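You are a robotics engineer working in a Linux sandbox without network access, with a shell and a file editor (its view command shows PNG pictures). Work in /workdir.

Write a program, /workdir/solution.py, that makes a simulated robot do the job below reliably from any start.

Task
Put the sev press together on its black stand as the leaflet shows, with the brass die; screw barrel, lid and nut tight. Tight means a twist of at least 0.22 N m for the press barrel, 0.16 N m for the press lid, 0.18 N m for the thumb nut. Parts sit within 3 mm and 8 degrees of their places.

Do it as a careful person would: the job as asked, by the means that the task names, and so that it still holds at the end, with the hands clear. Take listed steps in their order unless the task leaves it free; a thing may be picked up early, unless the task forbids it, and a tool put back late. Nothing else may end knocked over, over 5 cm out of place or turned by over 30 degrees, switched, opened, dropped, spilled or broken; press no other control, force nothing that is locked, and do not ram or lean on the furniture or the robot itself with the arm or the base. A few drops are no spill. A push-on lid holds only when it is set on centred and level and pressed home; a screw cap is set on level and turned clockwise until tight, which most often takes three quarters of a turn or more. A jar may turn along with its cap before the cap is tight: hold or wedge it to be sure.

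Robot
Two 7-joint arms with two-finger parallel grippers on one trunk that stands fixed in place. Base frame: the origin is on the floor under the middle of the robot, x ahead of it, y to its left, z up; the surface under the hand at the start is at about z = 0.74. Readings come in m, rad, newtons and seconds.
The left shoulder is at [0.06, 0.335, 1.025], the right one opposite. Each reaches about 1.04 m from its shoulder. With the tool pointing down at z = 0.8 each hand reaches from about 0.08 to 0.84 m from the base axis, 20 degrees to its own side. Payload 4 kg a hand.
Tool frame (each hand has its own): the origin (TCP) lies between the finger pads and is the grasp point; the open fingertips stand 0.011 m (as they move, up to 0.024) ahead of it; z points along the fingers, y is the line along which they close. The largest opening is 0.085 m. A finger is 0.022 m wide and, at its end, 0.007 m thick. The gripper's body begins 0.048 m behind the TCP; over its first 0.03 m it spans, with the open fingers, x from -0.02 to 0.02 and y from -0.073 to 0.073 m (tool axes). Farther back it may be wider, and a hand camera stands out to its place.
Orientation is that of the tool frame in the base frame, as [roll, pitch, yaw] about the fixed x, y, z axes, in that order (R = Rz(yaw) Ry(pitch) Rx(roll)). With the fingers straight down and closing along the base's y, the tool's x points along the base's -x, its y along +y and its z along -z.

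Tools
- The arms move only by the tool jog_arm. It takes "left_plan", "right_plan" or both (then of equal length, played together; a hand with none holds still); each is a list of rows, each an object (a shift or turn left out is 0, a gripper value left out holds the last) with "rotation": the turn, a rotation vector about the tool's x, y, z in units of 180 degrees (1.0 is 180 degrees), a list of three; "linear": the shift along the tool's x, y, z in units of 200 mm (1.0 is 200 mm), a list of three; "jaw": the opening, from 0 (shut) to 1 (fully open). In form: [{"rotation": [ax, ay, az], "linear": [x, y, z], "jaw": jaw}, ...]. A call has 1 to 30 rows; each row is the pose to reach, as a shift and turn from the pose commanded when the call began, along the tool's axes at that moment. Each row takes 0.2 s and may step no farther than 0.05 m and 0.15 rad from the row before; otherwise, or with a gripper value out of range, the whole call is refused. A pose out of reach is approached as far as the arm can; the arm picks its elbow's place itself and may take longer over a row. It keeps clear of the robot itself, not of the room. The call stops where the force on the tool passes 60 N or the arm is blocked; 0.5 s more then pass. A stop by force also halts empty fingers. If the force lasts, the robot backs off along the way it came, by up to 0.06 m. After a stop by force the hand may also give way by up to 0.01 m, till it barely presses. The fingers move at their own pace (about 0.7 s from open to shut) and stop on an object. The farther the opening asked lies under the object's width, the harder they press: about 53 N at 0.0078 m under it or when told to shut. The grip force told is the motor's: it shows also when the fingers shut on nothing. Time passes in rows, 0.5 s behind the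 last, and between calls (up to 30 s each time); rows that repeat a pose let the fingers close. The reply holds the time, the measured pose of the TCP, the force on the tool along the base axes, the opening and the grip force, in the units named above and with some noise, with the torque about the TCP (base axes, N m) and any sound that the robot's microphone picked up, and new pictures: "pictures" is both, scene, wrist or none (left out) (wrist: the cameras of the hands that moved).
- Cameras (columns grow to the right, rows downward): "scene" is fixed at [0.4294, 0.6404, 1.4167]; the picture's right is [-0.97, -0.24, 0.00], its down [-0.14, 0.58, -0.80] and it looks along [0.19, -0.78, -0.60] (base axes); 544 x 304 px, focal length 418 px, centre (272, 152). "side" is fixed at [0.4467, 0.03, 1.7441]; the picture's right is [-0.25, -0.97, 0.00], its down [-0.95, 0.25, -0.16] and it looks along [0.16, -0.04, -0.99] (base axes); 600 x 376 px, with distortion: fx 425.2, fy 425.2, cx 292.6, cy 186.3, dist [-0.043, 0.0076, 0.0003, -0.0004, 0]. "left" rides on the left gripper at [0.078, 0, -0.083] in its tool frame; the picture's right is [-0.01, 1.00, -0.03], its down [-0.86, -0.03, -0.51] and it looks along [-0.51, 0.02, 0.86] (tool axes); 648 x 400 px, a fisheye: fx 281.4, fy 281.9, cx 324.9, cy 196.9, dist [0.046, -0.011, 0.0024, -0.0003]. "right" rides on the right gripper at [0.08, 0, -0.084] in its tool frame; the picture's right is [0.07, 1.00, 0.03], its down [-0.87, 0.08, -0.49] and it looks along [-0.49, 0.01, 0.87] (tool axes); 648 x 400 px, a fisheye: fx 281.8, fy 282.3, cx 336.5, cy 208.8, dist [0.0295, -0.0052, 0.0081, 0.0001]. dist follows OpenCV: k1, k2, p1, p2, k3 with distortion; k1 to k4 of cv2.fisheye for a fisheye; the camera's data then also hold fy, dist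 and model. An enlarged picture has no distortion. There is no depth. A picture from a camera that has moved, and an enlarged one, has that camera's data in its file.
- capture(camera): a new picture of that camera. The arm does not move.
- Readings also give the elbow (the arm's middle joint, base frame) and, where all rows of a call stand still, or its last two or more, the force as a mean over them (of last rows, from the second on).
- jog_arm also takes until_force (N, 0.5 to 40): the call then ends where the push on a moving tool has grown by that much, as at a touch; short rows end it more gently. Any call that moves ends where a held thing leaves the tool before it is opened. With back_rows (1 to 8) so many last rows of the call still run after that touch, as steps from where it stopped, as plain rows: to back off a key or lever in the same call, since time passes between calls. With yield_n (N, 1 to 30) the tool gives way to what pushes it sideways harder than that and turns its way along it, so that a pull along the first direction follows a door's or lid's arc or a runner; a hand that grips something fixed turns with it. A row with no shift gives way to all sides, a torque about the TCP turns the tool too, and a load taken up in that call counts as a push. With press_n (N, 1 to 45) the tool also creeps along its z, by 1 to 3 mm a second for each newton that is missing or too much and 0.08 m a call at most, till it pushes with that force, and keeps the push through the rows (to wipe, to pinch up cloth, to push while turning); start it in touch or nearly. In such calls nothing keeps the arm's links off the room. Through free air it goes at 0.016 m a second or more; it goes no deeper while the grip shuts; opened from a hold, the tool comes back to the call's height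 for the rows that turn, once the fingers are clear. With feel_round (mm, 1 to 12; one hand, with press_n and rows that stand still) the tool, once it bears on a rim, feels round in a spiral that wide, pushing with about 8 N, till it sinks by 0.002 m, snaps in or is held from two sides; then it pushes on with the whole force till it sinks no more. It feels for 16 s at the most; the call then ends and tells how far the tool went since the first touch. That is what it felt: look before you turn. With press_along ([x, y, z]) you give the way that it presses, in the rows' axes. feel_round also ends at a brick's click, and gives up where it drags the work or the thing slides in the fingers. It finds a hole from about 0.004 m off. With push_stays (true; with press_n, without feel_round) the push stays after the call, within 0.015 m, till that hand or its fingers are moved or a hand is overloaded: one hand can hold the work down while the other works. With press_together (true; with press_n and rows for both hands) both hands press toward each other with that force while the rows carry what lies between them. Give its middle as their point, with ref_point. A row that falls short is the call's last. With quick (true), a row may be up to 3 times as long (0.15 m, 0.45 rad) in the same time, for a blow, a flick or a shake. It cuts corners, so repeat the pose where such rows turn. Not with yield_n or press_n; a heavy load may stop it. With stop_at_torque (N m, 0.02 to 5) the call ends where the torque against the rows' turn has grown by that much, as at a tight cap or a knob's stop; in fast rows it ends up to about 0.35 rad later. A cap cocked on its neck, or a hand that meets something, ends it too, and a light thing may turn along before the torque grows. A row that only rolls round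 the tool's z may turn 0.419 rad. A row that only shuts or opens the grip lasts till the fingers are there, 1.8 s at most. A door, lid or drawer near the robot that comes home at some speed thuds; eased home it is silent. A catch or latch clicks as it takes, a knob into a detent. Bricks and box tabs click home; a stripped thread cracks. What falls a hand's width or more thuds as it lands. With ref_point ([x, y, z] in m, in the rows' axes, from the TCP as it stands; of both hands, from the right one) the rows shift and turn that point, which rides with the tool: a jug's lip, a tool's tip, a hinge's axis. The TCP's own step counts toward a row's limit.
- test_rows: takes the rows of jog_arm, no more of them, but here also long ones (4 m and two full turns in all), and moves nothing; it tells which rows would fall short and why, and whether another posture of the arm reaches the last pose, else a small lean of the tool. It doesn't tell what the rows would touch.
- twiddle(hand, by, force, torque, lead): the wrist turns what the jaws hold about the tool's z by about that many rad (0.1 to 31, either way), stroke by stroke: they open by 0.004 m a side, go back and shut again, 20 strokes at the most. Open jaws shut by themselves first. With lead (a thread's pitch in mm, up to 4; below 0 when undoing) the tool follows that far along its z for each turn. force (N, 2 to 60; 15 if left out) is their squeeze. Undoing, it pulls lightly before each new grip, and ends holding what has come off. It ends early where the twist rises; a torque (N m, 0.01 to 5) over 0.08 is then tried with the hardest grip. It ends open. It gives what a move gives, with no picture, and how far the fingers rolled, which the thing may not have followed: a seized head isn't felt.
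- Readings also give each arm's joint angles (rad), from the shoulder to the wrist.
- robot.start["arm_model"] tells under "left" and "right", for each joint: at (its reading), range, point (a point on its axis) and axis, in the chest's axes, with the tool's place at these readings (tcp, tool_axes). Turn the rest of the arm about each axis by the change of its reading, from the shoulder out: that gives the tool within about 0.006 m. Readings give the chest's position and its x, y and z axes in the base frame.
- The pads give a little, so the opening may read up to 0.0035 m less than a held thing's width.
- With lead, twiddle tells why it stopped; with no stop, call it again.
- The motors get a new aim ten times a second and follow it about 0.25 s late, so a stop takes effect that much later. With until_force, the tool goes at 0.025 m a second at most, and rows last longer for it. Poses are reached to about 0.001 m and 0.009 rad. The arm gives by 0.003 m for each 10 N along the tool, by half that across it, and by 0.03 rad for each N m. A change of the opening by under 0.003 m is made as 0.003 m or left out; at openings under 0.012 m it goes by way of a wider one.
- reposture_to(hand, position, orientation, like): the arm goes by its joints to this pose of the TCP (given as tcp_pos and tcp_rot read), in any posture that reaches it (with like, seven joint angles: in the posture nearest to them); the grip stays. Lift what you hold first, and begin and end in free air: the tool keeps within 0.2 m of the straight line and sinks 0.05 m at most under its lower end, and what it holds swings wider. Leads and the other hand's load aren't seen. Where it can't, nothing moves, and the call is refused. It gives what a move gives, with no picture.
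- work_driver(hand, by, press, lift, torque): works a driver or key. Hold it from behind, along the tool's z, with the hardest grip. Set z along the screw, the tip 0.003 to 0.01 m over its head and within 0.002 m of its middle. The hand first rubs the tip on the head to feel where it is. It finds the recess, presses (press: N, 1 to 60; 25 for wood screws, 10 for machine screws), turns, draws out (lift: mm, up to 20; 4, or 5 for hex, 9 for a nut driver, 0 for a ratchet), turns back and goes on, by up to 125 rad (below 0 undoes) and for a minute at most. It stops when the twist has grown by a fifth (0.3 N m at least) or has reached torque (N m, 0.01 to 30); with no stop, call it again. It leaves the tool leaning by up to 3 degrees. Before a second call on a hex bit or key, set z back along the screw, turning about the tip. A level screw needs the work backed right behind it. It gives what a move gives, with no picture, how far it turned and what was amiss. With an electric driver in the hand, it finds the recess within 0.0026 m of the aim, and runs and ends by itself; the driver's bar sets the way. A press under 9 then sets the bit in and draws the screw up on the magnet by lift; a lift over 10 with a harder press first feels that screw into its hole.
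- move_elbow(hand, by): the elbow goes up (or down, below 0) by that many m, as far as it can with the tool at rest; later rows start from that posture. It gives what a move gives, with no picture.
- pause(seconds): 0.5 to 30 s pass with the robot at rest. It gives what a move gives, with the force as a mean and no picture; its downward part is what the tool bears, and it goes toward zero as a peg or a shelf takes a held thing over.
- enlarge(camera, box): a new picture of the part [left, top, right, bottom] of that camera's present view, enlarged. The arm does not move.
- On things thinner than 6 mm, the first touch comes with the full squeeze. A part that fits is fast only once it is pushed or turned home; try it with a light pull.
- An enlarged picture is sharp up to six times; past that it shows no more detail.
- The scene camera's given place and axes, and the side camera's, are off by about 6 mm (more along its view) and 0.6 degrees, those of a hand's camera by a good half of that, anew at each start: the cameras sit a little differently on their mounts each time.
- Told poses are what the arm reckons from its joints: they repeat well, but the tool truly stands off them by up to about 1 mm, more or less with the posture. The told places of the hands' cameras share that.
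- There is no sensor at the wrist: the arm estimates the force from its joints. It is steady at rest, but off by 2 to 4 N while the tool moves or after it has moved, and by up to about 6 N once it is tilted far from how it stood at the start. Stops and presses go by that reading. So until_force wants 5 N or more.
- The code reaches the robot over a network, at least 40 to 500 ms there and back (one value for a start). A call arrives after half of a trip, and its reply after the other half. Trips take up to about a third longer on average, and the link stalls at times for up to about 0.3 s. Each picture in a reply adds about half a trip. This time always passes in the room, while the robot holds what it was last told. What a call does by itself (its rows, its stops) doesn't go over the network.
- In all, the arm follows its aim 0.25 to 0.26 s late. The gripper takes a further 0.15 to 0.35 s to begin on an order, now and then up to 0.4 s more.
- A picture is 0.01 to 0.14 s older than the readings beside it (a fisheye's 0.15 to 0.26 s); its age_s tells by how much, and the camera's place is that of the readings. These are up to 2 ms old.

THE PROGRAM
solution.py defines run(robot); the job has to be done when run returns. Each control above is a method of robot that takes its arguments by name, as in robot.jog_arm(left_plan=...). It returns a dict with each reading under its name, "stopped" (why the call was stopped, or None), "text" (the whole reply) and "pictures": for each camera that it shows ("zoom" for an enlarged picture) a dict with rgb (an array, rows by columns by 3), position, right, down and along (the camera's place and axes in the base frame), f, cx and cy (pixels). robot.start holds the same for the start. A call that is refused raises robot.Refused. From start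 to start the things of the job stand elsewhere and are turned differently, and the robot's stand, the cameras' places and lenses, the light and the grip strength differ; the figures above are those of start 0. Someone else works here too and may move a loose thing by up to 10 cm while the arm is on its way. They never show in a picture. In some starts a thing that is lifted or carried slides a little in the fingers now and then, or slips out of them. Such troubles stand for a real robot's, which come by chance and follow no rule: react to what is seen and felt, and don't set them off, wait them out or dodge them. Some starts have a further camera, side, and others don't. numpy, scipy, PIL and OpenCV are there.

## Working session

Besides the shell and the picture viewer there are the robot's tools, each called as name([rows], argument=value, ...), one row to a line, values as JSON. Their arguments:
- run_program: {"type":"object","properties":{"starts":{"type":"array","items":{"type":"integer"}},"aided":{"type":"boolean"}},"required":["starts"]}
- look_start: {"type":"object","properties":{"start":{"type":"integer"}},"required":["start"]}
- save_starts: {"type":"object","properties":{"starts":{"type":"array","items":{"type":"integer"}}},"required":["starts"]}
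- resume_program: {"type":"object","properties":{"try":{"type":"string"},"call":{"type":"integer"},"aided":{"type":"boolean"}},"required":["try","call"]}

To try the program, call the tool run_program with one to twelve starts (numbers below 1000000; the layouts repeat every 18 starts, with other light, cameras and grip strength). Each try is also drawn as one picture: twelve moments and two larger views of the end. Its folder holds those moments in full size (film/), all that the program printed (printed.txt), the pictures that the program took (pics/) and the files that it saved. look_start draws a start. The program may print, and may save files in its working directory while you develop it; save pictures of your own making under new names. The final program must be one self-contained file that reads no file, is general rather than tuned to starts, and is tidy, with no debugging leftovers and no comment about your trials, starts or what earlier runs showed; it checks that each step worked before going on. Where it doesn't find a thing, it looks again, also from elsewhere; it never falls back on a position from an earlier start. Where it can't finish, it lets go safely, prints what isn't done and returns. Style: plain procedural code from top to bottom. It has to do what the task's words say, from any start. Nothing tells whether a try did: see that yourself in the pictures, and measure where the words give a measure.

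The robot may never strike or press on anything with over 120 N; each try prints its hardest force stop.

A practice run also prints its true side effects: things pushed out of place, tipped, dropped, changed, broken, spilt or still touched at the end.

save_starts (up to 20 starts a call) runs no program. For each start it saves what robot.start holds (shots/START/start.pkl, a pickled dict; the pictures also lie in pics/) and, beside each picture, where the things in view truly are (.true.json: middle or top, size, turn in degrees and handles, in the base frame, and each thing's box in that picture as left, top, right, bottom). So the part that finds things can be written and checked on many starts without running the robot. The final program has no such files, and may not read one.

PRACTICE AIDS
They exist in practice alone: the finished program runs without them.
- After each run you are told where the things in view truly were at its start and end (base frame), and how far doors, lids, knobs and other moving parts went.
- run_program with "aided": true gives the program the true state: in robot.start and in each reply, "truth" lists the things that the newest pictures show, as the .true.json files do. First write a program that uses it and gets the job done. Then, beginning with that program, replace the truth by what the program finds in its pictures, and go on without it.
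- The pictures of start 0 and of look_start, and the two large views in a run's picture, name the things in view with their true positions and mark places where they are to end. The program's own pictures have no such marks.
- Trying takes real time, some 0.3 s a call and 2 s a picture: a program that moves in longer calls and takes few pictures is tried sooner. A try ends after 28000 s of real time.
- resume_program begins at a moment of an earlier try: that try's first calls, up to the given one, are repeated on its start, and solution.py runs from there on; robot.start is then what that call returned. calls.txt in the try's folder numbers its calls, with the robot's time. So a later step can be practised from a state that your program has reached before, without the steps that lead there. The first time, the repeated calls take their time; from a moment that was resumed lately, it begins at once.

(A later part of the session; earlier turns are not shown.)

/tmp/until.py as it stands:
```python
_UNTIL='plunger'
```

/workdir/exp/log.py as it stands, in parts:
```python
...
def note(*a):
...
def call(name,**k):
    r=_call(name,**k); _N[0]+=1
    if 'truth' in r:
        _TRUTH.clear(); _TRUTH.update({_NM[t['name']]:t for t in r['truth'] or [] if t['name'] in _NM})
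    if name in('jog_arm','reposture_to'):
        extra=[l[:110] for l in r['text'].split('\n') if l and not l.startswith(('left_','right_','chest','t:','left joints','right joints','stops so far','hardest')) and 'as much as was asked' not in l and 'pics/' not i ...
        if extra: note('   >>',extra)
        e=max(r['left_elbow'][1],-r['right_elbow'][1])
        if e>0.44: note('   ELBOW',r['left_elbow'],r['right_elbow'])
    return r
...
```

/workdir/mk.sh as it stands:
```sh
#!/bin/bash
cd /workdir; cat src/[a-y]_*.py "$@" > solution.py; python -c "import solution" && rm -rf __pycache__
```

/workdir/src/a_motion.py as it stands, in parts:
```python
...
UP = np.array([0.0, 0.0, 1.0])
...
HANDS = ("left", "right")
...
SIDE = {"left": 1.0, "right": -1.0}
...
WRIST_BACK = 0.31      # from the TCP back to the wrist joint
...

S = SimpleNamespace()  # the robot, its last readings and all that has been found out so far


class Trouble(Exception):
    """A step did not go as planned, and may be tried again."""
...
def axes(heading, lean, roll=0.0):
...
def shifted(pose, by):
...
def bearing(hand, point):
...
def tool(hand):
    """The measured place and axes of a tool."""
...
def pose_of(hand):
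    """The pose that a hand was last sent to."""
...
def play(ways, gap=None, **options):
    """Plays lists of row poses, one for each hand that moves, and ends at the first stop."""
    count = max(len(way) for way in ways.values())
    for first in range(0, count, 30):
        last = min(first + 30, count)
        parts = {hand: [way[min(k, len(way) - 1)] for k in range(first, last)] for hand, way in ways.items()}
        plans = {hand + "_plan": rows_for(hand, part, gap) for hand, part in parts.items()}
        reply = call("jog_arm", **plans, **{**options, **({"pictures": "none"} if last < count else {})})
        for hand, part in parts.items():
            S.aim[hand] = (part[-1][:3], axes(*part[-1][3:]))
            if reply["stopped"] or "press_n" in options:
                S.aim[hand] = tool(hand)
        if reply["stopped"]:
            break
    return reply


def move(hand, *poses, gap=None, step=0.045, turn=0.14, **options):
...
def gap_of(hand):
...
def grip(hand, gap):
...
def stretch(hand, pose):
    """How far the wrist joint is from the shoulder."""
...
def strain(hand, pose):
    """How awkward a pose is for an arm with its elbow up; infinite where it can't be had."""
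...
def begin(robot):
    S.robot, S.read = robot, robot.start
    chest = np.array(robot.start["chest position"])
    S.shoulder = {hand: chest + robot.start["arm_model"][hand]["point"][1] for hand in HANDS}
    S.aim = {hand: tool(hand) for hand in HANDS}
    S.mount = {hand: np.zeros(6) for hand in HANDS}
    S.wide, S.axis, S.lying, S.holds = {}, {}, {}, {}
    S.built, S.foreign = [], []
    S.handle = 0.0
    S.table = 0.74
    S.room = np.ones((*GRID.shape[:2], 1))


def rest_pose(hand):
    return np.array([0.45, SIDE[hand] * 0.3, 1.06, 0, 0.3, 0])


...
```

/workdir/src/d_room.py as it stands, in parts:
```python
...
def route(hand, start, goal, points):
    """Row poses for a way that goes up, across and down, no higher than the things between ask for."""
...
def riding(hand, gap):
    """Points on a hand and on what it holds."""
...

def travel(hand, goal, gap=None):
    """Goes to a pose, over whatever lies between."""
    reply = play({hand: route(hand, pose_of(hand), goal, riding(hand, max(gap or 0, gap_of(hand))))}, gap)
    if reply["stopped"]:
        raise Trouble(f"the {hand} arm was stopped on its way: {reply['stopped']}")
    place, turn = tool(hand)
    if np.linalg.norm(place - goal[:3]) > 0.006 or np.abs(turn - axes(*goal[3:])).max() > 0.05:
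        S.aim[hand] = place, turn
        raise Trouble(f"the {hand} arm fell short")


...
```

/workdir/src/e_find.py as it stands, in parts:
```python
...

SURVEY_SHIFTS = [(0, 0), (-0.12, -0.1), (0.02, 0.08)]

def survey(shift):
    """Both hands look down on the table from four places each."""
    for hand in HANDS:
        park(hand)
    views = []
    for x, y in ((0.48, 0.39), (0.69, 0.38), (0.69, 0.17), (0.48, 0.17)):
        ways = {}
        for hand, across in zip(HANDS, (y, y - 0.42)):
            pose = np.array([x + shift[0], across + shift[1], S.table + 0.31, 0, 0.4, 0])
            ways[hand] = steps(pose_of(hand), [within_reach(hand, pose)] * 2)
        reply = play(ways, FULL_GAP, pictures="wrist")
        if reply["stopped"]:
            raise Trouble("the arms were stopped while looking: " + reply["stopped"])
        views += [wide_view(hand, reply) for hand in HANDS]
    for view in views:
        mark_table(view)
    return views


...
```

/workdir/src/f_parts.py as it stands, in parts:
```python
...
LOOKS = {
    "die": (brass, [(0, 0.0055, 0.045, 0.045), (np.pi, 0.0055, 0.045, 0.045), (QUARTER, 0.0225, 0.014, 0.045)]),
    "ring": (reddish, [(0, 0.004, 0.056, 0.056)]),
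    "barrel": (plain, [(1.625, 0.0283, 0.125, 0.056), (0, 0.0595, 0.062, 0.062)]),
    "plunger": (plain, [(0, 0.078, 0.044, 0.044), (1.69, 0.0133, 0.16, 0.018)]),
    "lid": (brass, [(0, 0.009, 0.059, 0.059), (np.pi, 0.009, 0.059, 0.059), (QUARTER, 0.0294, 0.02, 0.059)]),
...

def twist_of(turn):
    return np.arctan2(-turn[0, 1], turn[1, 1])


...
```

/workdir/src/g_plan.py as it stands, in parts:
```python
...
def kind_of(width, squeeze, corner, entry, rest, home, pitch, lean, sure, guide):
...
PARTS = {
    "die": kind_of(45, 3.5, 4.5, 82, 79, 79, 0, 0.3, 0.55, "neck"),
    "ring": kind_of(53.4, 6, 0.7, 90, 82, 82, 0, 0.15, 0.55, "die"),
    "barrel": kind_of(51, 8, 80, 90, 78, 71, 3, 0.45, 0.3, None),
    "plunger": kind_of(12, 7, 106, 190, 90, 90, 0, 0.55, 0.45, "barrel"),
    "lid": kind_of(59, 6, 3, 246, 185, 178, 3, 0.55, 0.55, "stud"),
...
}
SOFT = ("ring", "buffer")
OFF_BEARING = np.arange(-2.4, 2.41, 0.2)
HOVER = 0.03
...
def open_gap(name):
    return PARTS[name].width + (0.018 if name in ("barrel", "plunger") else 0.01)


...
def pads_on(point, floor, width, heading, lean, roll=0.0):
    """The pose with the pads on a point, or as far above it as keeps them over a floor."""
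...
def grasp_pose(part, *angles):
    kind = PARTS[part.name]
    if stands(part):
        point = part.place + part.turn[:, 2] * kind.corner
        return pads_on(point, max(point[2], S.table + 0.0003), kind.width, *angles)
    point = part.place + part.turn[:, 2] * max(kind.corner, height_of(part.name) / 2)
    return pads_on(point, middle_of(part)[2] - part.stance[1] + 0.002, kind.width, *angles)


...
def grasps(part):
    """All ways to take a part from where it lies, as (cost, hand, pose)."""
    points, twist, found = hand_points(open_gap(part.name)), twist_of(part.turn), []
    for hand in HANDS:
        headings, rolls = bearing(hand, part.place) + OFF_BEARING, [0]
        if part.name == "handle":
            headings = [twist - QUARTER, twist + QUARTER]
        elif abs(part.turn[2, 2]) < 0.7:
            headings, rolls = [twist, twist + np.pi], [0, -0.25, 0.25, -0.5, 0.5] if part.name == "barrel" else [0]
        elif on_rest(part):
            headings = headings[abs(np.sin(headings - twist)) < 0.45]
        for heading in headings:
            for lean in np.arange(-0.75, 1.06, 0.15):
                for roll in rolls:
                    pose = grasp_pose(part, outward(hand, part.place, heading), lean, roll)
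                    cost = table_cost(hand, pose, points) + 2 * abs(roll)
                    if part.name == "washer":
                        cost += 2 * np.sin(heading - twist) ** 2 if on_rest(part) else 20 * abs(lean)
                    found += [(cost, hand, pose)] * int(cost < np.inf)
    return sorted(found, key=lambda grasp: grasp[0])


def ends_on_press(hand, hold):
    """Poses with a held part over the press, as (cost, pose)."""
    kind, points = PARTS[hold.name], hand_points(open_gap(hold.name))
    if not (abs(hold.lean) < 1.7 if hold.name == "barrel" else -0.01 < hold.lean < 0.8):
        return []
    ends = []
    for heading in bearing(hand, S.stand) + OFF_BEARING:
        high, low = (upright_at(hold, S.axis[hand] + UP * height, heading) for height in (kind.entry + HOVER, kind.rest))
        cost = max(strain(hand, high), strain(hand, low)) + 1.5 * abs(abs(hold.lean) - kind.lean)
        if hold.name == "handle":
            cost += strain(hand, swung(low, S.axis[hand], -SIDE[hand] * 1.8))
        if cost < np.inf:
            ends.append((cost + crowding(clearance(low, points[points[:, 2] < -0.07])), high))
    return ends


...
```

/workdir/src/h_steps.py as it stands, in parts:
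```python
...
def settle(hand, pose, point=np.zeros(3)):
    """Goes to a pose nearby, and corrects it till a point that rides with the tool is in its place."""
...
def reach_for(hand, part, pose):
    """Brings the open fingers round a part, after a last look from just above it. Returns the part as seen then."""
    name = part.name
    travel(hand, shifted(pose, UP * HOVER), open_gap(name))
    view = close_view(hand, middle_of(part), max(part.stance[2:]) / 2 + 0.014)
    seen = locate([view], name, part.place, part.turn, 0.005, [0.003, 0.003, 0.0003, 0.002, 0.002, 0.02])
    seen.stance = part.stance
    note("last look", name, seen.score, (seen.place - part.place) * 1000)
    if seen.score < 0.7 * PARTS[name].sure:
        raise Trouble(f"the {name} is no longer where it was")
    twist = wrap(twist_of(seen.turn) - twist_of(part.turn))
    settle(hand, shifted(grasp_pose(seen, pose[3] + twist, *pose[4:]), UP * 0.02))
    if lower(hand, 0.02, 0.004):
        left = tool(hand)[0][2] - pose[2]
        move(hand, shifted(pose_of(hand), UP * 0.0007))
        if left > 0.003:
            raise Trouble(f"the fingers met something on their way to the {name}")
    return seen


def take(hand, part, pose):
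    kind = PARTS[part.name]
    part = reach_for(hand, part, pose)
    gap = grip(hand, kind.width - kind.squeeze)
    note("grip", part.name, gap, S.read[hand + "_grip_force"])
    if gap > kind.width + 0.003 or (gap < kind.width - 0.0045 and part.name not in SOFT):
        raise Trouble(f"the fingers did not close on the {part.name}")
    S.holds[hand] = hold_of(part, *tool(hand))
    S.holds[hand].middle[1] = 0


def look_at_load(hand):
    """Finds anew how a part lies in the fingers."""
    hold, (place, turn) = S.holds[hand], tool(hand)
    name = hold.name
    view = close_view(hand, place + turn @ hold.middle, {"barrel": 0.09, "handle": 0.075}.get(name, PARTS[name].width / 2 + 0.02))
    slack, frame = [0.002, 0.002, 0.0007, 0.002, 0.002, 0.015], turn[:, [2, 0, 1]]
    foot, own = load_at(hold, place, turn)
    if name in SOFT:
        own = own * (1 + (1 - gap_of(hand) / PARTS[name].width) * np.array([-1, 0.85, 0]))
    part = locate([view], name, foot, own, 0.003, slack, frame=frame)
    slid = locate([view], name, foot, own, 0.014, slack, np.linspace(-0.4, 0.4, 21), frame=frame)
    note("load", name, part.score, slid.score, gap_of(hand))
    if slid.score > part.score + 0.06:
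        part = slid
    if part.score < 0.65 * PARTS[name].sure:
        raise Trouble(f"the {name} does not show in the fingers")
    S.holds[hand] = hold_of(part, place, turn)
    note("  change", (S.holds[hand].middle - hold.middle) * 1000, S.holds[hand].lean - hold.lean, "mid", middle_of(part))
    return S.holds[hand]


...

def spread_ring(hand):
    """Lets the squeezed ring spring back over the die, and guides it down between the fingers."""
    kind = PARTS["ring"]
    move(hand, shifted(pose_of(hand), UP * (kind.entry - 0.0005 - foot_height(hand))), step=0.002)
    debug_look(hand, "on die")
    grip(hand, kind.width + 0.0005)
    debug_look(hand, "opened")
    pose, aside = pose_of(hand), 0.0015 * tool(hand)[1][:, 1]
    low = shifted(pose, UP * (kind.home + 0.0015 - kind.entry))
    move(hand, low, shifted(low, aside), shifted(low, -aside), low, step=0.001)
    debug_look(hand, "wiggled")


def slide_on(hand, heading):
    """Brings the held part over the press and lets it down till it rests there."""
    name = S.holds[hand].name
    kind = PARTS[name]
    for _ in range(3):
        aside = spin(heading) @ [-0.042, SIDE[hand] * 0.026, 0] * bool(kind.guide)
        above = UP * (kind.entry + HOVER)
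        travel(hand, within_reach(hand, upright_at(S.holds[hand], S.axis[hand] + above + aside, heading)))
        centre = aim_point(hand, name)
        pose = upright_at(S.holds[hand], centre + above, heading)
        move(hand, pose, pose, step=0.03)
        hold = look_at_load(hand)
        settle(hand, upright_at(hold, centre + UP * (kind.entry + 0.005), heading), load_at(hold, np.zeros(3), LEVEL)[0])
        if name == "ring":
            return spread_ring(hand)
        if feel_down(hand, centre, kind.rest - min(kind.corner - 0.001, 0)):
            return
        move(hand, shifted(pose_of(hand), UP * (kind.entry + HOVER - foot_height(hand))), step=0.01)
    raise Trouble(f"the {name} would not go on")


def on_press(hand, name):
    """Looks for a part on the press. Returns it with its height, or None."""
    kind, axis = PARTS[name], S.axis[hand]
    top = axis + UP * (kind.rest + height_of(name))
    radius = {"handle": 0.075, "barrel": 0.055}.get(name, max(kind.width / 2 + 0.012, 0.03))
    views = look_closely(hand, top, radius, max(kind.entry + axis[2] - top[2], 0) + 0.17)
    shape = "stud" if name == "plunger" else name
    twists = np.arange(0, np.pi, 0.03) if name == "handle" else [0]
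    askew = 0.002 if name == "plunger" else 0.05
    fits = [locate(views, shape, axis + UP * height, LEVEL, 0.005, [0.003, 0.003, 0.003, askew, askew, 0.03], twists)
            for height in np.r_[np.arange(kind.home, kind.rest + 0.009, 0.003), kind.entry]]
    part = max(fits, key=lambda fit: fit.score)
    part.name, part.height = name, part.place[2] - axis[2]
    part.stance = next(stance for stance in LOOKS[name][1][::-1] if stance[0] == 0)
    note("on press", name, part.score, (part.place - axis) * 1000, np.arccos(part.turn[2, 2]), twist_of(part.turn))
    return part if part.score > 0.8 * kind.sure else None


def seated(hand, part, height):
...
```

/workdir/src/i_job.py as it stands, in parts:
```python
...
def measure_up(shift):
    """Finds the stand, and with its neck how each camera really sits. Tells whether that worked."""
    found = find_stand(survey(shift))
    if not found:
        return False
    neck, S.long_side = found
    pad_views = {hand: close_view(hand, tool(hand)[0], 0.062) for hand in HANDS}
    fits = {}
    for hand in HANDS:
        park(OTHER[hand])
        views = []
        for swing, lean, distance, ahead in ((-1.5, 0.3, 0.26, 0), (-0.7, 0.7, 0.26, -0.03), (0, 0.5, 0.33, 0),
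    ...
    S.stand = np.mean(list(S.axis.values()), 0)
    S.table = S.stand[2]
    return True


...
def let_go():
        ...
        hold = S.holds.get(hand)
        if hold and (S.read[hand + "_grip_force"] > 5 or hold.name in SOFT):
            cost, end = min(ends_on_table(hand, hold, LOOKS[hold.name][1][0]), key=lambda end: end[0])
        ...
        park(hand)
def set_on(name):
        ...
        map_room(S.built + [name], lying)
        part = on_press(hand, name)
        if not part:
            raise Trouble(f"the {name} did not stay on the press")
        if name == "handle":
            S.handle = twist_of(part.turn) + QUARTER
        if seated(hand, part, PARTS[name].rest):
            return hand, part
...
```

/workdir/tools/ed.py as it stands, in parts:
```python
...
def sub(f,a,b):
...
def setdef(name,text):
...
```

View /tmp/o.png

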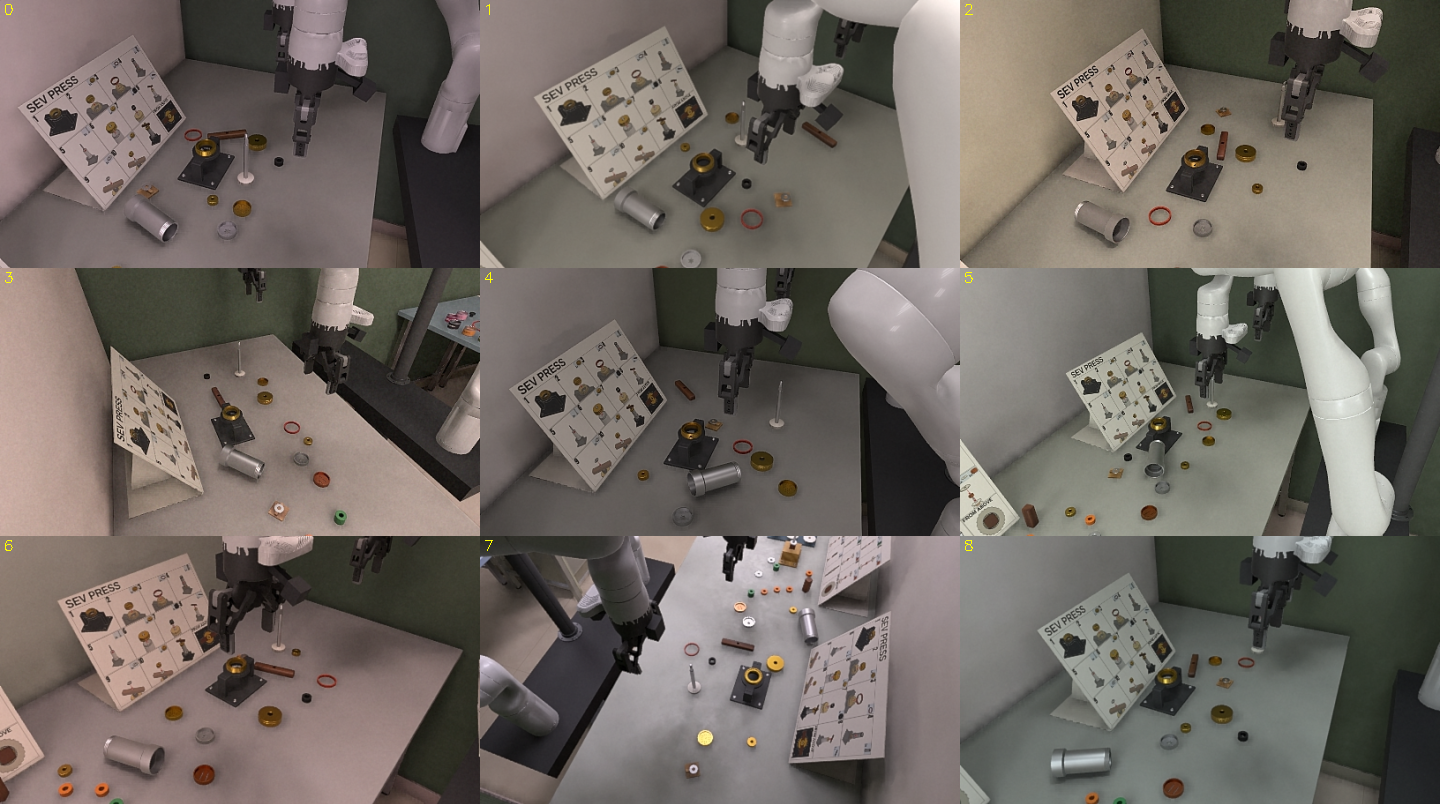

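```bash
cd /workdir && python - <<'EOF'
exec(open('/workdir/tools/ed.py').read())
sub('a',"    S.table = 0.74\n","    S.table = 0.74\n    S.middle = 0.1\n")
sub('a',"np.array([0.45, SIDE[hand] * 0.3, 1.06, 0, 0.3, 0])","np.array([0.46, S.middle + SIDE[hand] * 0.29, 1.06, 0, 0.3, 0])")
sub('i',"    S.table = S.stand[2]\n","    S.middle, S.table = S.stand[1:]\n")
sub('e','''((0.48, 0.39), (0.69, 0.38), (0.69, 0.17), (0.48, 0.17)):''','''((0.5, 0.31), (0.69, 0.3), (0.69, 0.11), (0.5, 0.11)):''')
sub('e','''zip(HANDS, (y, y - 0.42)):
            pose = np.array([x + shift[0], across + shift[1], S.table''','''zip(HANDS, (y, y - 0.38)):
            pose = np.array([x + shift[0], S.middle + across + shift[1], S.table''')
sub('e','[(0, 0), (-0.12, -0.1), (0.02, 0.08)]','[(0, 0), (-0.08, 0.02), (0.03, 0.08)]')
setdef('travel','''
def travel(hand, goal, gap=None):
    """Goes to a pose, over whatever lies between."""
    reply = play({hand: route(hand, pose_of(hand), goal, riding(hand, max(gap or 0, gap_of(hand))))}, gap)
    if reply["stopped"]:
        raise Trouble(f"the {hand} arm was stopped on its way: {reply['stopped']}")
    if np.linalg.norm(tool(hand)[0] - goal[:3]) > 0.004 or np.abs(tool(hand)[1] - axes(*goal[3:])).max() > 0.03:
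        note("SHORT", (tool(hand)[0] - goal[:3]) * 1000, np.abs(tool(hand)[1] - axes(*goal[3:])).max(), goal, stretch(hand, goal), S.read[hand + "_joint angles"])
''')
sub('a','''            if reply["stopped"] or "press_n" in options:
                S.aim[hand] = tool(hand)
        if reply["stopped"]:
            break
''','''            if reply["stopped"] or "press_n" in options or f"{hand} hand out of reach" in reply["text"]:
                S.aim[hand] = tool(hand)
        if reply["stopped"]:
            break
        for hand in parts:
            if SIDE[hand] * (reply[hand + "_elbow"][1] - S.middle) > ELBOW_ROOM:
                note("tuck", reply[hand + "_elbow"], call("move_elbow", hand=hand, by=0.1)[hand + "_elbow"])
''')
sub('a',"\nS = SimpleNamespace()","ELBOW_ROOM = 0.5       # how far to the side of the stand an elbow may be\n\nS = SimpleNamespace()")
# ring by its wall
sub('g','kind_of(53.4, 6, 0.7, 90, 82, 82, 0, 0.15, 0.55, "die")','kind_of(6, 5, 3, 90, 82, 82, 0, 0, 0.55, "die")')
sub('g','SOFT = ("ring", "buffer")\n','OFF_CENTRE = {"ring": 0.0237}   # the soft ring is held by its wall\nLET_FALL = {"ring": 0.005, "washer": 0.006}   # the fingers keep these from going all the way down\n')
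sub('g','''    return PARTS[name].width + (0.018 if name in ("barrel", "plunger") else 0.01)''','''    return PARTS[name].width + (0.018 if name in ("ring", "barrel", "plunger") else 0.01)''')
sub('g','''        point = part.place + part.turn[:, 2] * kind.corner
''','''        point = part.place + part.turn[:, 2] * kind.corner - axes(*angles)[:, 1] * OFF_CENTRE.get(part.name, 0)
''')
sub('g',"np.arange(-0.75, 1.06, 0.15)","np.arange(-0.8, 1.06, 0.1)")
sub('g','''1.5 * abs(abs(hold.lean) - kind.lean)''','''(1.5 if kind.lean else 8) * abs(abs(hold.lean) - kind.lean)''')
sub('h','if gap > kind.width + 0.003 or (gap < kind.width - 0.0045 and part.name not in SOFT):','if not -0.0045 < gap - kind.width < 0.003:')
sub('h','S.holds[hand].middle[1] = 0','S.holds[hand].middle[1] = OFF_CENTRE.get(part.name, 0)')
sub('h','if name in SOFT:','if name == "buffer":')
sub('h','{"barrel": 0.09, "handle": 0.075}.get(name, PARTS[name].width / 2 + 0.02))','span_of(name) / 2 + 0.02)')
sub('h','{"handle": 0.075, "barrel": 0.055}.get(name, max(kind.width / 2 + 0.012, 0.03))','{"barrel": 0.055, "plunger": 0.03}.get(name, span_of(name) / 2 + 0.016)')
sub('h','max(part.stance[2:]) / 2 + 0.014','max(part.stance[2:]) / 2 + 0.014')
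sub('f','def twist_of(turn):','def span_of(name):\n    return max(LOOKS[name][1][0][2:])\n\n\ndef twist_of(turn):')
setdef('spread_ring','''
def centre_ring(hand, heading):
    """Eases a ring that hangs on the die's rim to the middle, from two sides, so that it falls home."""
    for swing in (0.75, -0.75):
        poses = [pads_on(S.axis[hand], S.axis[hand][2] + PARTS["ring"].home + 0.002, 0.054, heading + swing, lean)
                 for lean in (0.2, 0.35, 0.5)]
        pose = min(poses, key=lambda pose: strain(hand, shifted(pose, UP * HOVER)) + pose[4])
        travel(hand, shifted(pose, UP * HOVER), 0.074)
        settle(hand, pose)
        grip(hand, 0.054)
        aside = 0.0012 * axes(*pose[3:])[:, 1]
        move(hand, *(shifted(pose_of(hand), aside * sign) for sign in (1, -1, 0)), step=0.0005)
        grip(hand, 0.064)
        move(hand, shifted(pose, UP * HOVER))
''')
sub('h','''        if name == "ring":
            return spread_ring(hand)
''','')
sub('h','kind.rest - min(kind.corner - 0.001, 0)','kind.rest + LET_FALL.get(name, 0)')
sub('i','hold.name in SOFT','hold.name == "buffer"')
sub('i','''        part = on_press(hand, name)
        if not part:
            raise Trouble(f"the {name} did not stay''','''        part = on_press(hand, name)
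        if name == "ring" and not (part and seated(hand, part, PARTS[name].rest)):
            centre_ring(hand, bearing(hand, S.stand))
            part = on_press(hand, name)
        if not part:
            raise Trouble(f"the {name} did not stay''')
sub('/workdir/exp/log.py',"e=max(r['left_elbow'][1],-r['right_elbow'][1])\n        if e>0.44: note('   ELBOW',r['left_elbow'],r['right_elbow'])","pass")
EOF
./mk.sh exp/log.py /tmp/until.py
```

```text
(no output)
```

run_program(starts=[17,3,8], aided=true)

```text
start 17: the program ran to its end; ended at 580 s after 217 calls; force stops 0; side effects: none; picture: runs/027_start17/film.png
truly, at the start (base frame, m): fine sev die middle [0.538, -0.243, 0.741], turned 110.0 degrees; sealing ring middle [0.493, 0.21, 0.74], turned 108.0 degrees; press plunger middle [0.496, -0.079, 0.814], turned -138.0 degrees; rubber buffer middle [0.382, 0.261, 0.743], turned -154.0 degrees; press handle middle [0.407, 0.11, 0.745], turned 172.0 degrees; steel washer middle [0.613, 0.007, 0.751], turned -50.0 degrees; press barrel middle [0.798, 0.376, 0.764], turned 118.0 degrees; press lid middle [0.656, 0.305, 0.745], turned -143.0 degrees; thumb nut middle [0.545, 0.03, 0.742], turned -145.0 degrees; star die middle [0.596, 0.355, 0.741], turned -101.0 degrees; ribbon die middle [0.479, 0.426, 0.741], turned -97.0 degrees; washer rest middle [0.613, 0.007, 0.743], turned -46.0 degrees; wide spacer middle [0.513, 0.553, 0.748], turned -92.0 degrees; narrow spacer middle [0.597, 0.551, 0.742], turned -100.0 degrees; knurled nut middle [0.693, 0.502, 0.741], turned -82.0 degrees; narrow spacer middle [0.671, 0.577, 0.742], turned -79.0 degrees
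truly, at the end (base frame, m): fine sev die middle [0.661, 0.133, 0.82], turned 57.0 degrees; sealing ring middle [0.661, 0.132, 0.822], turned 104.0 degrees; press plunger middle [0.496, -0.079, 0.814], turned -138.0 degrees; rubber buffer middle [0.382, 0.261, 0.743], turned -154.0 degrees; press handle middle [0.407, 0.11, 0.745], turned 172.0 degrees; steel washer middle [0.613, 0.007, 0.751], turned -50.0 degrees; press barrel middle [0.661, 0.133, 0.866], turned -64.0 degrees; press lid middle [0.656, 0.305, 0.745], turned -143.0 degrees; thumb nut middle [0.545, 0.03, 0.742], turned -145.0 degrees; ribbon die middle [0.479, 0.426, 0.741], turned -97.0 degrees; wide spacer middle [0.513, 0.553, 0.748], turned -92.0 degrees; star die middle [0.596, 0.355, 0.741], turned -101.0 degrees; narrow spacer middle [0.597, 0.551, 0.742], turned -100.0 degrees; washer rest middle [0.613, 0.007, 0.743], turned -46.0 degrees; end collar middle [0.545, 0.624, 0.74], turned -55.0 degrees; knurled nut middle [0.693, 0.502, 0.741], turned -82.0 degrees
the right arm was stopped on its way: stopped in row 14 (right hand): the arm was blocked (upper arm on something outside); the commanded pose is now the measured one; trying again
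Not done: plunger, lid, buffer, handle, washer, nut (dev end).

start 3: the program ran to its end; ended at 428 s after 191 calls; force stops 0; side effects: none; picture: runs/027_start3/film.png
truly, at the start (base frame, m): fine sev die middle [0.457, -0.198, 0.744], turned -30.0 degrees; sealing ring middle [0.482, 0.077, 0.743], turned -146.0 degrees; press plunger middle [0.522, -0.288, 0.817], turned 155.0 degrees; rubber buffer middle [0.656, -0.326, 0.746], turned -65.0 degrees; press handle middle [0.656, -0.168, 0.748], turned -90.0 degrees; steel washer middle [0.662, 0.323, 0.754], turned -56.0 degrees; press barrel middle [0.696, 0.165, 0.768], turned 129.0 degrees; press lid middle [0.497, -0.095, 0.748], turned -123.0 degrees; thumb nut middle [0.468, 0.153, 0.745], turned 156.0 degrees; star die middle [0.525, 0.206, 0.744], turned -148.0 degrees; ribbon die middle [0.511, 0.288, 0.744], turned -77.0 degrees; wide spacer middle [0.537, 0.4, 0.751], turned -151.0 degrees; washer rest middle [0.662, 0.323, 0.746], turned -56.0 degrees; narrow spacer middle [0.634, 0.417, 0.745], turned -81.0 degrees; end collar middle [0.552, 0.489, 0.743], turned -82.0 degrees; knurled nut middle [0.747, 0.382, 0.744], turned -58.0 degrees
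truly, at the end (base frame, m): fine sev die middle [0.667, 0.004, 0.823], turned 6.0 degrees; sealing ring middle [0.667, 0.005, 0.825], turned -75.0 degrees; press plunger middle [0.522, -0.288, 0.817], turned 155.0 degrees; rubber buffer middle [0.656, -0.326, 0.746], turned -65.0 degrees; press handle middle [0.656, -0.168, 0.748], turned -90.0 degrees; steel washer middle [0.662, 0.323, 0.754], turned -56.0 degrees; press barrel middle [0.667, 0.005, 0.872], turned -101.0 degrees; press lid middle [0.497, -0.095, 0.748], turned -123.0 degrees; thumb nut middle [0.468, 0.153, 0.745], turned 156.0 degrees; ribbon die middle [0.511, 0.288, 0.744], turned -77.0 degrees; star die middle [0.525, 0.206, 0.744], turned -148.0 degrees; wide spacer middle [0.537, 0.4, 0.751], turned -151.0 degrees; washer rest middle [0.662, 0.323, 0.746], turned -56.0 degrees; narrow spacer middle [0.634, 0.417, 0.745], turned -81.0 degrees; end collar middle [0.552, 0.489, 0.743], turned -82.0 degrees; narrow spacer middle [0.641, 0.47, 0.745], turned -97.0 degrees
Not done: plunger, lid, buffer, handle, washer, nut (dev end).

start 8: the program ran to its end; ended at 730 s after 333 calls; force stops 0; side effects: none; picture: runs/027_start8/film.png
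truly, at the start (base frame, m): fine sev die middle [0.704, -0.218, 0.755], turned 145.0 degrees; sealing ring middle [0.611, -0.258, 0.753], turned 158.0 degrees; press plunger middle [0.604, -0.348, 0.827], turned -134.0 degrees; rubber buffer middle [0.491, 0.071, 0.756], turned -123.0 degrees; press handle middle [0.753, -0.158, 0.758], turned -68.0 degrees; steel washer middle [0.623, -0.121, 0.764], turned 78.0 degrees; press barrel middle [0.771, 0.327, 0.778], turned -144.0 degrees; press lid middle [0.571, 0.02, 0.758], turned 81.0 degrees; thumb nut middle [0.633, 0.108, 0.755], turned -171.0 degrees; washer rest middle [0.626, -0.122, 0.756], turned -90.0 degrees; ribbon die middle [0.565, 0.283, 0.755], turned -94.0 degrees; star die middle [0.645, 0.169, 0.755], turned -28.0 degrees; wide spacer middle [0.634, 0.374, 0.761], turned -75.0 degrees
truly, at the end (base frame, m): fine sev die middle [0.744, 0.012, 0.834], turned 160.0 degrees; sealing ring middle [0.479, 0.268, 0.753], turned 84.0 degrees; press plunger middle [0.604, -0.348, 0.827], turned -134.0 degrees; rubber buffer middle [0.491, 0.071, 0.756], turned -123.0 degrees; press handle middle [0.753, -0.158, 0.758], turned -68.0 degrees; steel washer middle [0.623, -0.121, 0.764], turned 78.0 degrees; press barrel middle [0.743, 0.012, 0.88], turned -94.0 degrees; press lid middle [0.571, 0.02, 0.758], turned 81.0 degrees; thumb nut middle [0.633, 0.108, 0.755], turned -171.0 degrees; ribbon die middle [0.565, 0.283, 0.755], turned -94.0 degrees; wide spacer middle [0.634, 0.374, 0.761], turned -75.0 degrees; washer rest middle [0.626, -0.122, 0.756], turned -90.0 degrees; end collar middle [0.59, 0.481, 0.753], turned -131.0 degrees; star die middle [0.645, 0.169, 0.755], turned -28.0 degrees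; narrow spacer middle [0.699, 0.384, 0.755], turned -49.0 degrees; end collar middle [0.581, 0.546, 0.753], turned -92.0 degrees
the die is no longer where it was; trying again
the barrel would not go on; trying again
Not done: plunger, lid, buffer, handle, washer, nut (dev end).
```

```bash
cd /workdir && echo "## 17"; grep -v "guess\|settle\|mount\|stock" runs/027_start17/log.txt | cut -c1-190 | awk '/===== ring/{exit} {print}'; grep -h "tuck\|SHORT" runs/027_start{3,8}/log.txt | cut -c1-220 | head; echo "## 8";  grep -v "guess\|settle\|mount\|stock\|tuck\|SHORT" runs/027_start8/log.txt | cut -c1-150
```

```text
## 17
c0 v-1 t0 straighten left [0.618, 0.525, 1.079, 1.388, -0.459, 1.494, -2.707]
c1 v-1 t9 straighten right [0.003, 0.545, -0.635, 1.304, 0.319, 1.393, 2.513]
c6 v7 t29 stand [0.6605 0.134 0.8077] 0.7772 0.6025
c40 v29 t106 ===== die real 148 cpu 51
c47 v37 t171 straighten left [1.028, 0.103, 1.463, 1.838, -0.262, 1.031, 0.525]
c50 v37 t181 tuck [0.1531, -0.3729, 1.4329] [0.1411, -0.3251, 1.438]
c51 v38 t181    true die [0.538, -0.243, 0.741] 0 110
c53 v39 t184 inspect die [0.88 0.9807 0.1702] 0 [0.5388 -0.2442 0.7419] -0.0001
c53 v39 t184 plan die True right 0.5413 [0.54 -0.25 0.76 1.59 0.3 0] [0.6592 0.1306 0.8753 0.6609 0.3005 0] 0.0207
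c56 v39 t192    >> ['the right upper arm leant on something, up to 71 N', 'stopped in row 14 (right hand): the arm was blocked (upper arm on something outside); the commanded pose is no']
c56 v39 t192 TROUBLE the right arm was stopped on its way: stopped in row 14 (right hand): the arm was blocked (upper arm on something outside); the commanded pose is now the measured one
c67 v49 t233 inspect die [0.8684 0.9833 0.1247] 0 [0.5388 -0.2444 0.7415] 0
c67 v49 t233 plan die True right 0.5425 [0.54 -0.25 0.76 1.59 0.3 0] [0.6591 0.1306 0.8753 0.6609 0.3011 0] 0.0207
c70 v49 t240    >> ['the right upper arm leant on something, up to 12 N']
c71 v49 t242 tuck [0.345, -0.4381, 1.3139] [0.344, -0.383, 1.3311]
c72 v50 t242 last look die 0.904 [-0.2529 0.8099 -0.1311]
c74 v50 t245 tuck [0.349, -0.384, 1.3249] [0.349, -0.384, 1.3261]
c76 v50 t248 tuck [0.3501, -0.3829, 1.3251] [0.3501, -0.3829, 1.3251]
c78 v50 t250 tuck [0.3488, -0.384, 1.3259] [0.3488, -0.384, 1.3259]
c80 v50 t253 tuck [0.3488, -0.384, 1.3259] [0.3488, -0.384, 1.3259]
c82 v50 t256 tuck [0.3609, -0.387, 1.313] [0.3611, -0.3861, 1.313]
c83 v50 t258 grip die 0.0448 19.1
c85 v51 t262    true die [0.644, 0.086, 0.852] 0 57
c85 v51 t262 aim neck 0.9945 [0.0109 -0.2646 0.0261]
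c87 v52 t265    true die [0.661, 0.132, 0.853] 0 57
c87 v52 t265 load die 0.8116 0.8102 0.0448
c87 v52 t265   change [-0.4241 0.5498 0.7509] 0.0046 mid [0.6615 0.132 0.8524]
c92 v52 t273 down die 0 0.0789 False [-1.1, -1.2, 1.0]
c96 v53 t279    true die [0.662, 0.132, 0.82] 0 57
c98 v54 t282 on press die 0.8433 [0.68 -0.3 79.42] 0.0055 -0.0001
c20 v14 t50 SHORT [3.82 11.49 -5.52] 0.3593 [0.6217 -0.0322 0.9743 0.9928 0.3 0] 0.7216 [0.398, 1.038, -1.115, 0.991, 1.407, 1.644, -1.777]
c23 v15 t58 tuck [0.1827, 0.6342, 1.2878] [0.096, 0.5411, 1.387]
c34 v19 t80 tuck [0.3721, -0.4461, 1.282] [0.3159, -0.298, 1.3571]
## 8
c0 v-1 t0 straighten left [0.051, 0.319, -0.59, 1.384, 0.176, 1.491, 2.51]
c1 v-1 t7 straighten right [-0.342, 0.452, -0.841, 1.497, 0.342, 1.346, 2.616]
c6 v7 t26 stand [0.7424 0.013 0.8282] 0.8597 0.8079
c40 v29 t97 ===== die real 146 cpu 51
c49 v38 t162    true die [0.704, -0.218, 0.755] 0 145
c51 v39 t165 inspect die [0.8752 0.971 0.114] 0 [0.704 -0.2193 0.7541] 0
c51 v39 t165 plan die True right 0.1505 [0.7013 -0.2198 0.7768 0.1775 0.3 0] [0.7408 0.0093 0.8898 0.4678 0.2994 0] 0.0244
c55 v40 t171    true die [0.736, -0.275, 0.755] 0 145
c55 v40 t171 last look die 0.0091 [4.62 1.53 -0]
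c55 v40 t171 TROUBLE the die is no longer where it was
c66 v50 t210 inspect die [0.8927 0.9675 0.1079] 0 [0.7357 -0.2767 0.755] -0
c66 v50 t210 plan die True right 0.0894 [0.733 -0.277 0.7777 0.0861 0.3 0] [0.7408 0.0093 0.8898 0.4678 0.3 0] 0.0248
c70 v51 t216 last look die 0.8848 [0.6012 0.4481 0.1173]
c76 v51 t225 grip die 0.0449 23.6
c78 v52 t228    true die [0.718, -0.031, 0.867] 0 166
c78 v52 t228 aim neck 0.992 [0.6835 0.2703 -0.2012]
c80 v53 t230    true die [0.744, 0.011, 0.867] 0 166
c80 v53 t230 load die 0.7826 0.7557 0.0449
c80 v53 t230   change [0.1825 0.6564 -0.3754] 0 mid [0.7442 0.0099 0.8676]
c82 v53 t234 down die 0 0.0796 False [0.0, -1.1, 1.3]
c86 v54 t239    true die [0.744, 0.012, 0.834] 0 166
c88 v55 t241 on press die 0.7742 [0.88 0.82 78.44] 0.0049 -0.0002
c88 v55 t241 ===== ring real 276 cpu 84
c96 v64 t275    true ring [0.611, -0.258, 0.753] 0 158
c98 v65 t278 inspect ring [0.9298] 0 [0.6107 -0.2594 0.7532] 0.0338
c98 v65 t278 plan ring True right 2.192 [0.6052 -0.2362 0.7777 0.1363 0.2 0] [0.7237 0.024 0.8982 0.8678 0.2004 0] 0.0282
c102 v66 t284 last look ring 0.8617 [0.1545 0.8118 -0.07]
c108 v66 t293 grip ring 0.0044 90.2
c110 v67 t296    true ring [0.737, -0.038, 0.876] 6 -162
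c110 v67 t296 aim die 0.7858 [0.7452 0.9073 0.0003]
c112 v68 t298    true ring [0.745, 0.012, 0.875] 6 -162
c112 v68 t298 load ring 0.6561 0.7083 0.0044
c112 v68 t298   change [0.1449 0.5526 0.1511] -0.0006 mid [0.7447 0.0108 0.8734]
c115 v68 t303 down ring 0 0.0868 False [0.3, -0.2, 1.0]
c119 v69 t309    true ring [0.743, 0.013, 0.835] 0 -162
c121 v70 t312 on press ring 0.854 [0.16 1.14 81.76] 0.0329 0.0001
c121 v70 t312 ===== barrel real 344 cpu 100
c129 v79 t349    true barrel [0.771, 0.327, 0.778] 93 -144
c131 v80 t352 inspect barrel [0.4661 0.0717] 1.625 [0.7717 0.3268 0.7769] -2.518
c131 v80 t352 plan barrel True left 1.521 [0.7519 0.3125 0.783 0.6232 0.5 0] [0.74 0.01 0.95 -2.84 -1.13 0] 0.0143
c135 v81 t357 last look barrel 0.5848 [-1.85 -0.68 -0.16]
c138 v81 t363 grip barrel 0.0508 71.8
c142 v82 t373    true barrel [0.743, 0.011, 0.927] 0 -163
c142 v82 t373 load barrel 0.7092 0.7105 0.0508
c142 v82 t373   change [0.17 -0.04 -2.14] -0.0017 mid [0.7427 0.0107 0.9298]
c146 v82 t381 down barrel 0 0.0812 True [0.1, 1.1, -1.2]
c149 v82 t384 down barrel 1 0.0812 True [-4.8, 2.3, -0.3]
c152 v82 t388 down barrel 2 0.0812 True [-3.2, 1.5, -0.6]
c155 v82 t392 down barrel 3 0.0812 True [-1.6, 0.6, -0.4]
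c158 v82 t396 down barrel 4 0.0816 True [-0.7, -0.2, 0.8]
c161 v82 t400 down barrel 5 0.0814 True [1.3, 0.1, 0.3]
c164 v82 t404 down barrel 6 0.0843 True [-1.0, 1.9, -0.7]
c167 v82 t408 down barrel 7 0.0811 True [2.1, -2.1, 0.8]
c170 v82 t411 down barrel 8 0.0811 False [-1.2, 1.5, 2.5]
c176 v83 t418    true barrel [0.744, 0.014, 0.926] 0 -163
c176 v83 t418 load barrel 0.6894 0.6888 0.0508
c176 v83 t418   change [0.477 -0.1969 -0.2014] 0.0018 mid [0.7433 0.0135 0.9286]
c181 v83 t426 down barrel 0 0.085 True [0.0, 1.2, -2.6]
c184 v83 t431 down barrel 1 0.0847 True [-0.5, 0.5, 0.3]
c187 v83 t435 down barrel 2 0.0808 True [-0.8, 1.8, 0.2]
c190 v83 t439 down barrel 3 0.0809 True [-0.6, 1.5, 0.1]
c193 v83 t443 down barrel 4 0.0813 True [-1.1, 2.0, -0.2]
c196 v83 t447 down barrel 5 0.0818 True [-1.1, 3.0, 0.2]
c199 v83 t452 down barrel 6 0.0821 True [-2.3, 2.8, -0.4]
c202 v83 t455 down barrel 7 0.0831 True [-0.9, 1.0, -2.4]
c205 v83 t459 down barrel 8 0.0853 True [0.7, 3.6, -1.4]
c211 v84 t466    true barrel [0.744, 0.01, 0.926] 1 -164
c211 v84 t466 load barrel 0.6492 0.6299 0.0508
c211 v84 t466   change [0.3694 0.2143 -0.5196] -0.007 mid [0.7427 0.01 0.9292]
c216 v84 t474 down barrel 0 0.0879 True [-1.6, 1.0, 0.2]
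c219 v84 t478 down barrel 1 0.0877 True [1.9, 0.8, -0.7]
c222 v84 t482 down barrel 2 0.0876 True [0.7, 0.2, 0.4]
c225 v84 t486 down barrel 3 0.0876 True [0.2, 1.2, -0.7]
c228 v84 t490 down barrel 4 0.0875 True [-0.4, 0.5, -0.9]
c231 v84 t494 down barrel 5 0.0876 True [-1.0, 0.7, -0.3]
c234 v84 t498 down barrel 6 0.0876 True [-0.7, 0.8, -0.2]
c237 v84 t502 down barrel 7 0.0873 True [-0.8, -1.5, 0.6]
c240 v84 t506 down barrel 8 0.0874 True [0.2, 0.2, 0.8]
c243 v84 t510 TROUBLE the barrel would not go on
c251 v84 t532 straighten left [1.953, 0.04, 1.965, 1.878, -0.052, 0.976, 0.028]
c257 v92 t567 straighten right [-1.03, 0.223, -1.405, 1.803, 0.375, 1.038, -0.483]
c260 v93 t574    true barrel [0.444, 0.2, 0.777] 93 -11
c262 v94 t577 inspect barrel [0.6077 0.0543] 1.625 [0.4445 0.1998 0.7779] -1.506
c262 v94 t577 plan barrel True left 1.506 [0.45 0.17 0.78 -1.51 -0.6 0] [0.74 0.02 0.95 -1.44 1.03 0] 0.0184
c266 v95 t583 last look barrel 0.7055 [-0.47 1.54 -0.22]
c271 v95 t591 grip barrel 0.0501 56
c274 v96 t596    true barrel [0.744, 0.012, 0.931] 0 86
c274 v96 t596 load barrel 0.8672 0.8116 0.0501
c274 v96 t596   change [-0.3086 -0.1183 -0.33] -0.0061 mid [0.744 0.0122 0.9289]
c279 v96 t605 down barrel 0 0.0767 False [1.9, 0.0, -2.5]
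c283 v97 t611    true barrel [0.743, 0.012, 0.887] 0 86
c285 v98 t614 on press barrel 0.9029 [0.39 -0.22 77.23] 0.0077 0
c285 v98 t614 stroke [-2.11 0.56 -1.44 0.65]
c287 v99 t619 last look barrel 0.9367 [-0.6053 0.4132 -0.0823]
c293 v99 t634 stroke 2 None -0.0076 -0.226 [-0.4, -2.1, 0.0] 0.0504
c293 v99 t634 twists []
c297 v99 t644 stroke 4 None -0.0955 -0.2824 [2.9, -2.1, -1.2] 0.0504
c297 v99 t644 twists []
c301 v99 t656 stroke 6 None -0.173 -0.0895 [0.2, -1.9, -1.1] 0.0508
c301 v99 t656 twists []
c305 v99 t667 stroke 8 None -0.0994 -0.0327 [0.8, -1.7, 0.6] 0.0508
c305 v99 t667 twists []
c309 v99 t677 stroke 10 None -0.2865 -0.3611 [2.2, -1.3, -0.3] 0.0508
c309 v99 t677 twists []
c313 v99 t688 stroke 12 None -0.1004 -0.2088 [1.9, -1.0, -0.6] 0.0508
c313 v99 t688 twists []
c317 v99 t699 stroke 14 None -0.1964 -0.2226 [0.5, 0.2, 1.0] 0.0508
c317 v99 t699 twists []
c326 v99 t715 tight [0.2557 0.1133 0.0839 0.465 0.7975]
c330 v100 t721    true barrel [0.743, 0.012, 0.88] 0 -94
c332 v101 t723 on press barrel 0.8345 [0.55 -0.13 70.39] 0.0109 0.0001
c332 v101 t723 ===== plunger real 749 cpu 143
c333 v101 t729 end real 752 cpu 143
```

```bash
cd /workdir && cat > /tmp/e.py <<'EOF'
def sw(h):
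    p,R=tool(h); w=p-R[:,2]*WRIST_BACK-S.shoulder[h]; u=w/np.linalg.norm(w); e=np.array(S.read[h+'_elbow'])-S.shoulder[h]
    s=np.cross(UP,u); s/=np.linalg.norm(s); return round(float(np.arctan2(e@s*SIDE[h],e@np.cross(u,s))),2)
def _run(robot):
    global ELBOW_ROOM
    ELBOW_ROOM=9
    begin(robot); h='right'
    def sh(t): note(t,'sw',sw(h),'el',np.array(S.read[h+'_elbow']),np.array(S.read[h+'_joint angles']))
    sh('start')
    for like in ([0,.2,-.3,1.6,0,1.1,0],[1,.5,1,1.7,-.4,1.1,.5],[-1,.5,1,1.7,-.4,1.1,.5]):
        pose=rest_pose(h)
        call("reposture_to", hand=h, position=pose[:3].tolist(), like=like,orientation=Rotation.from_matrix(axes(*pose[3:])).as_euler("xyz").tolist())
        S.aim[h] = (pose[:3], axes(*pose[3:])); sh('repost')
        play({h:[pose]*25}); sh('still')
        for k in range(2): move(h,shifted(pose,[.15,0,-.1]),pose); sh('out and back')
        q=np.r_[.54,-.24,1.0,0,.3,0]
        move(h,q); sh('at die'); move(h,q+[0,0,0,1.5,0,0]); sh('h+1.5'); move(h,q+[0,0,0,-1.0,0,0]); sh('h-1.0'); move(h,q,pose); sh('back')
EOF
./mk.sh exp/log.py /tmp/e.py
```

```text
(no output)
```

run_program(starts=[14], aided=true)

```text
start 14: the program ran to its end; ended at 94 s after 24 calls; force stops 0; side effects: none; picture: runs/028_start14/film.png
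truly, at the start (base frame, m): fine sev die middle [0.662, 0.099, 0.74], turned -148.0 degrees; sealing ring middle [0.741, -0.191, 0.738], turned -67.0 degrees; press plunger middle [0.564, -0.359, 0.812], turned 56.0 degrees; rubber buffer middle [0.62, -0.164, 0.741], turned 56.0 degrees; press handle middle [0.524, -0.151, 0.743], turned 127.0 degrees; steel washer middle [0.464, 0.068, 0.749], turned -117.0 degrees; press barrel middle [0.894, 0.173, 0.763], turned 91.0 degrees; press lid middle [0.64, -0.272, 0.743], turned -9.0 degrees; thumb nut middle [0.739, -0.081, 0.74], turned -10.0 degrees; washer rest middle [0.464, 0.068, 0.741], turned -118.0 degrees; star die middle [0.55, 0.145, 0.74], turned -78.0 degrees; ribbon die middle [0.563, 0.277, 0.74], turned -109.0 degrees; wide spacer middle [0.605, 0.337, 0.746], turned -81.0 degrees
truly, at the end (base frame, m): fine sev die middle [0.662, 0.099, 0.74], turned -148.0 degrees; sealing ring middle [0.741, -0.191, 0.738], turned -67.0 degrees; press plunger middle [0.564, -0.359, 0.812], turned 56.0 degrees; rubber buffer middle [0.62, -0.164, 0.741], turned 56.0 degrees; press handle middle [0.524, -0.151, 0.743], turned 127.0 degrees; steel washer middle [0.464, 0.068, 0.749], turned -117.0 degrees; press barrel middle [0.894, 0.173, 0.763], turned 91.0 degrees; press lid middle [0.64, -0.272, 0.743], turned -9.0 degrees; thumb nut middle [0.739, -0.081, 0.74], turned -10.0 degrees; washer rest middle [0.464, 0.068, 0.741], turned -118.0 degrees; star die middle [0.55, 0.145, 0.74], turned -78.0 degrees; ribbon die middle [0.563, 0.277, 0.74], turned -109.0 degrees; wide spacer middle [0.605, 0.337, 0.746], turned -81.0 degrees
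```

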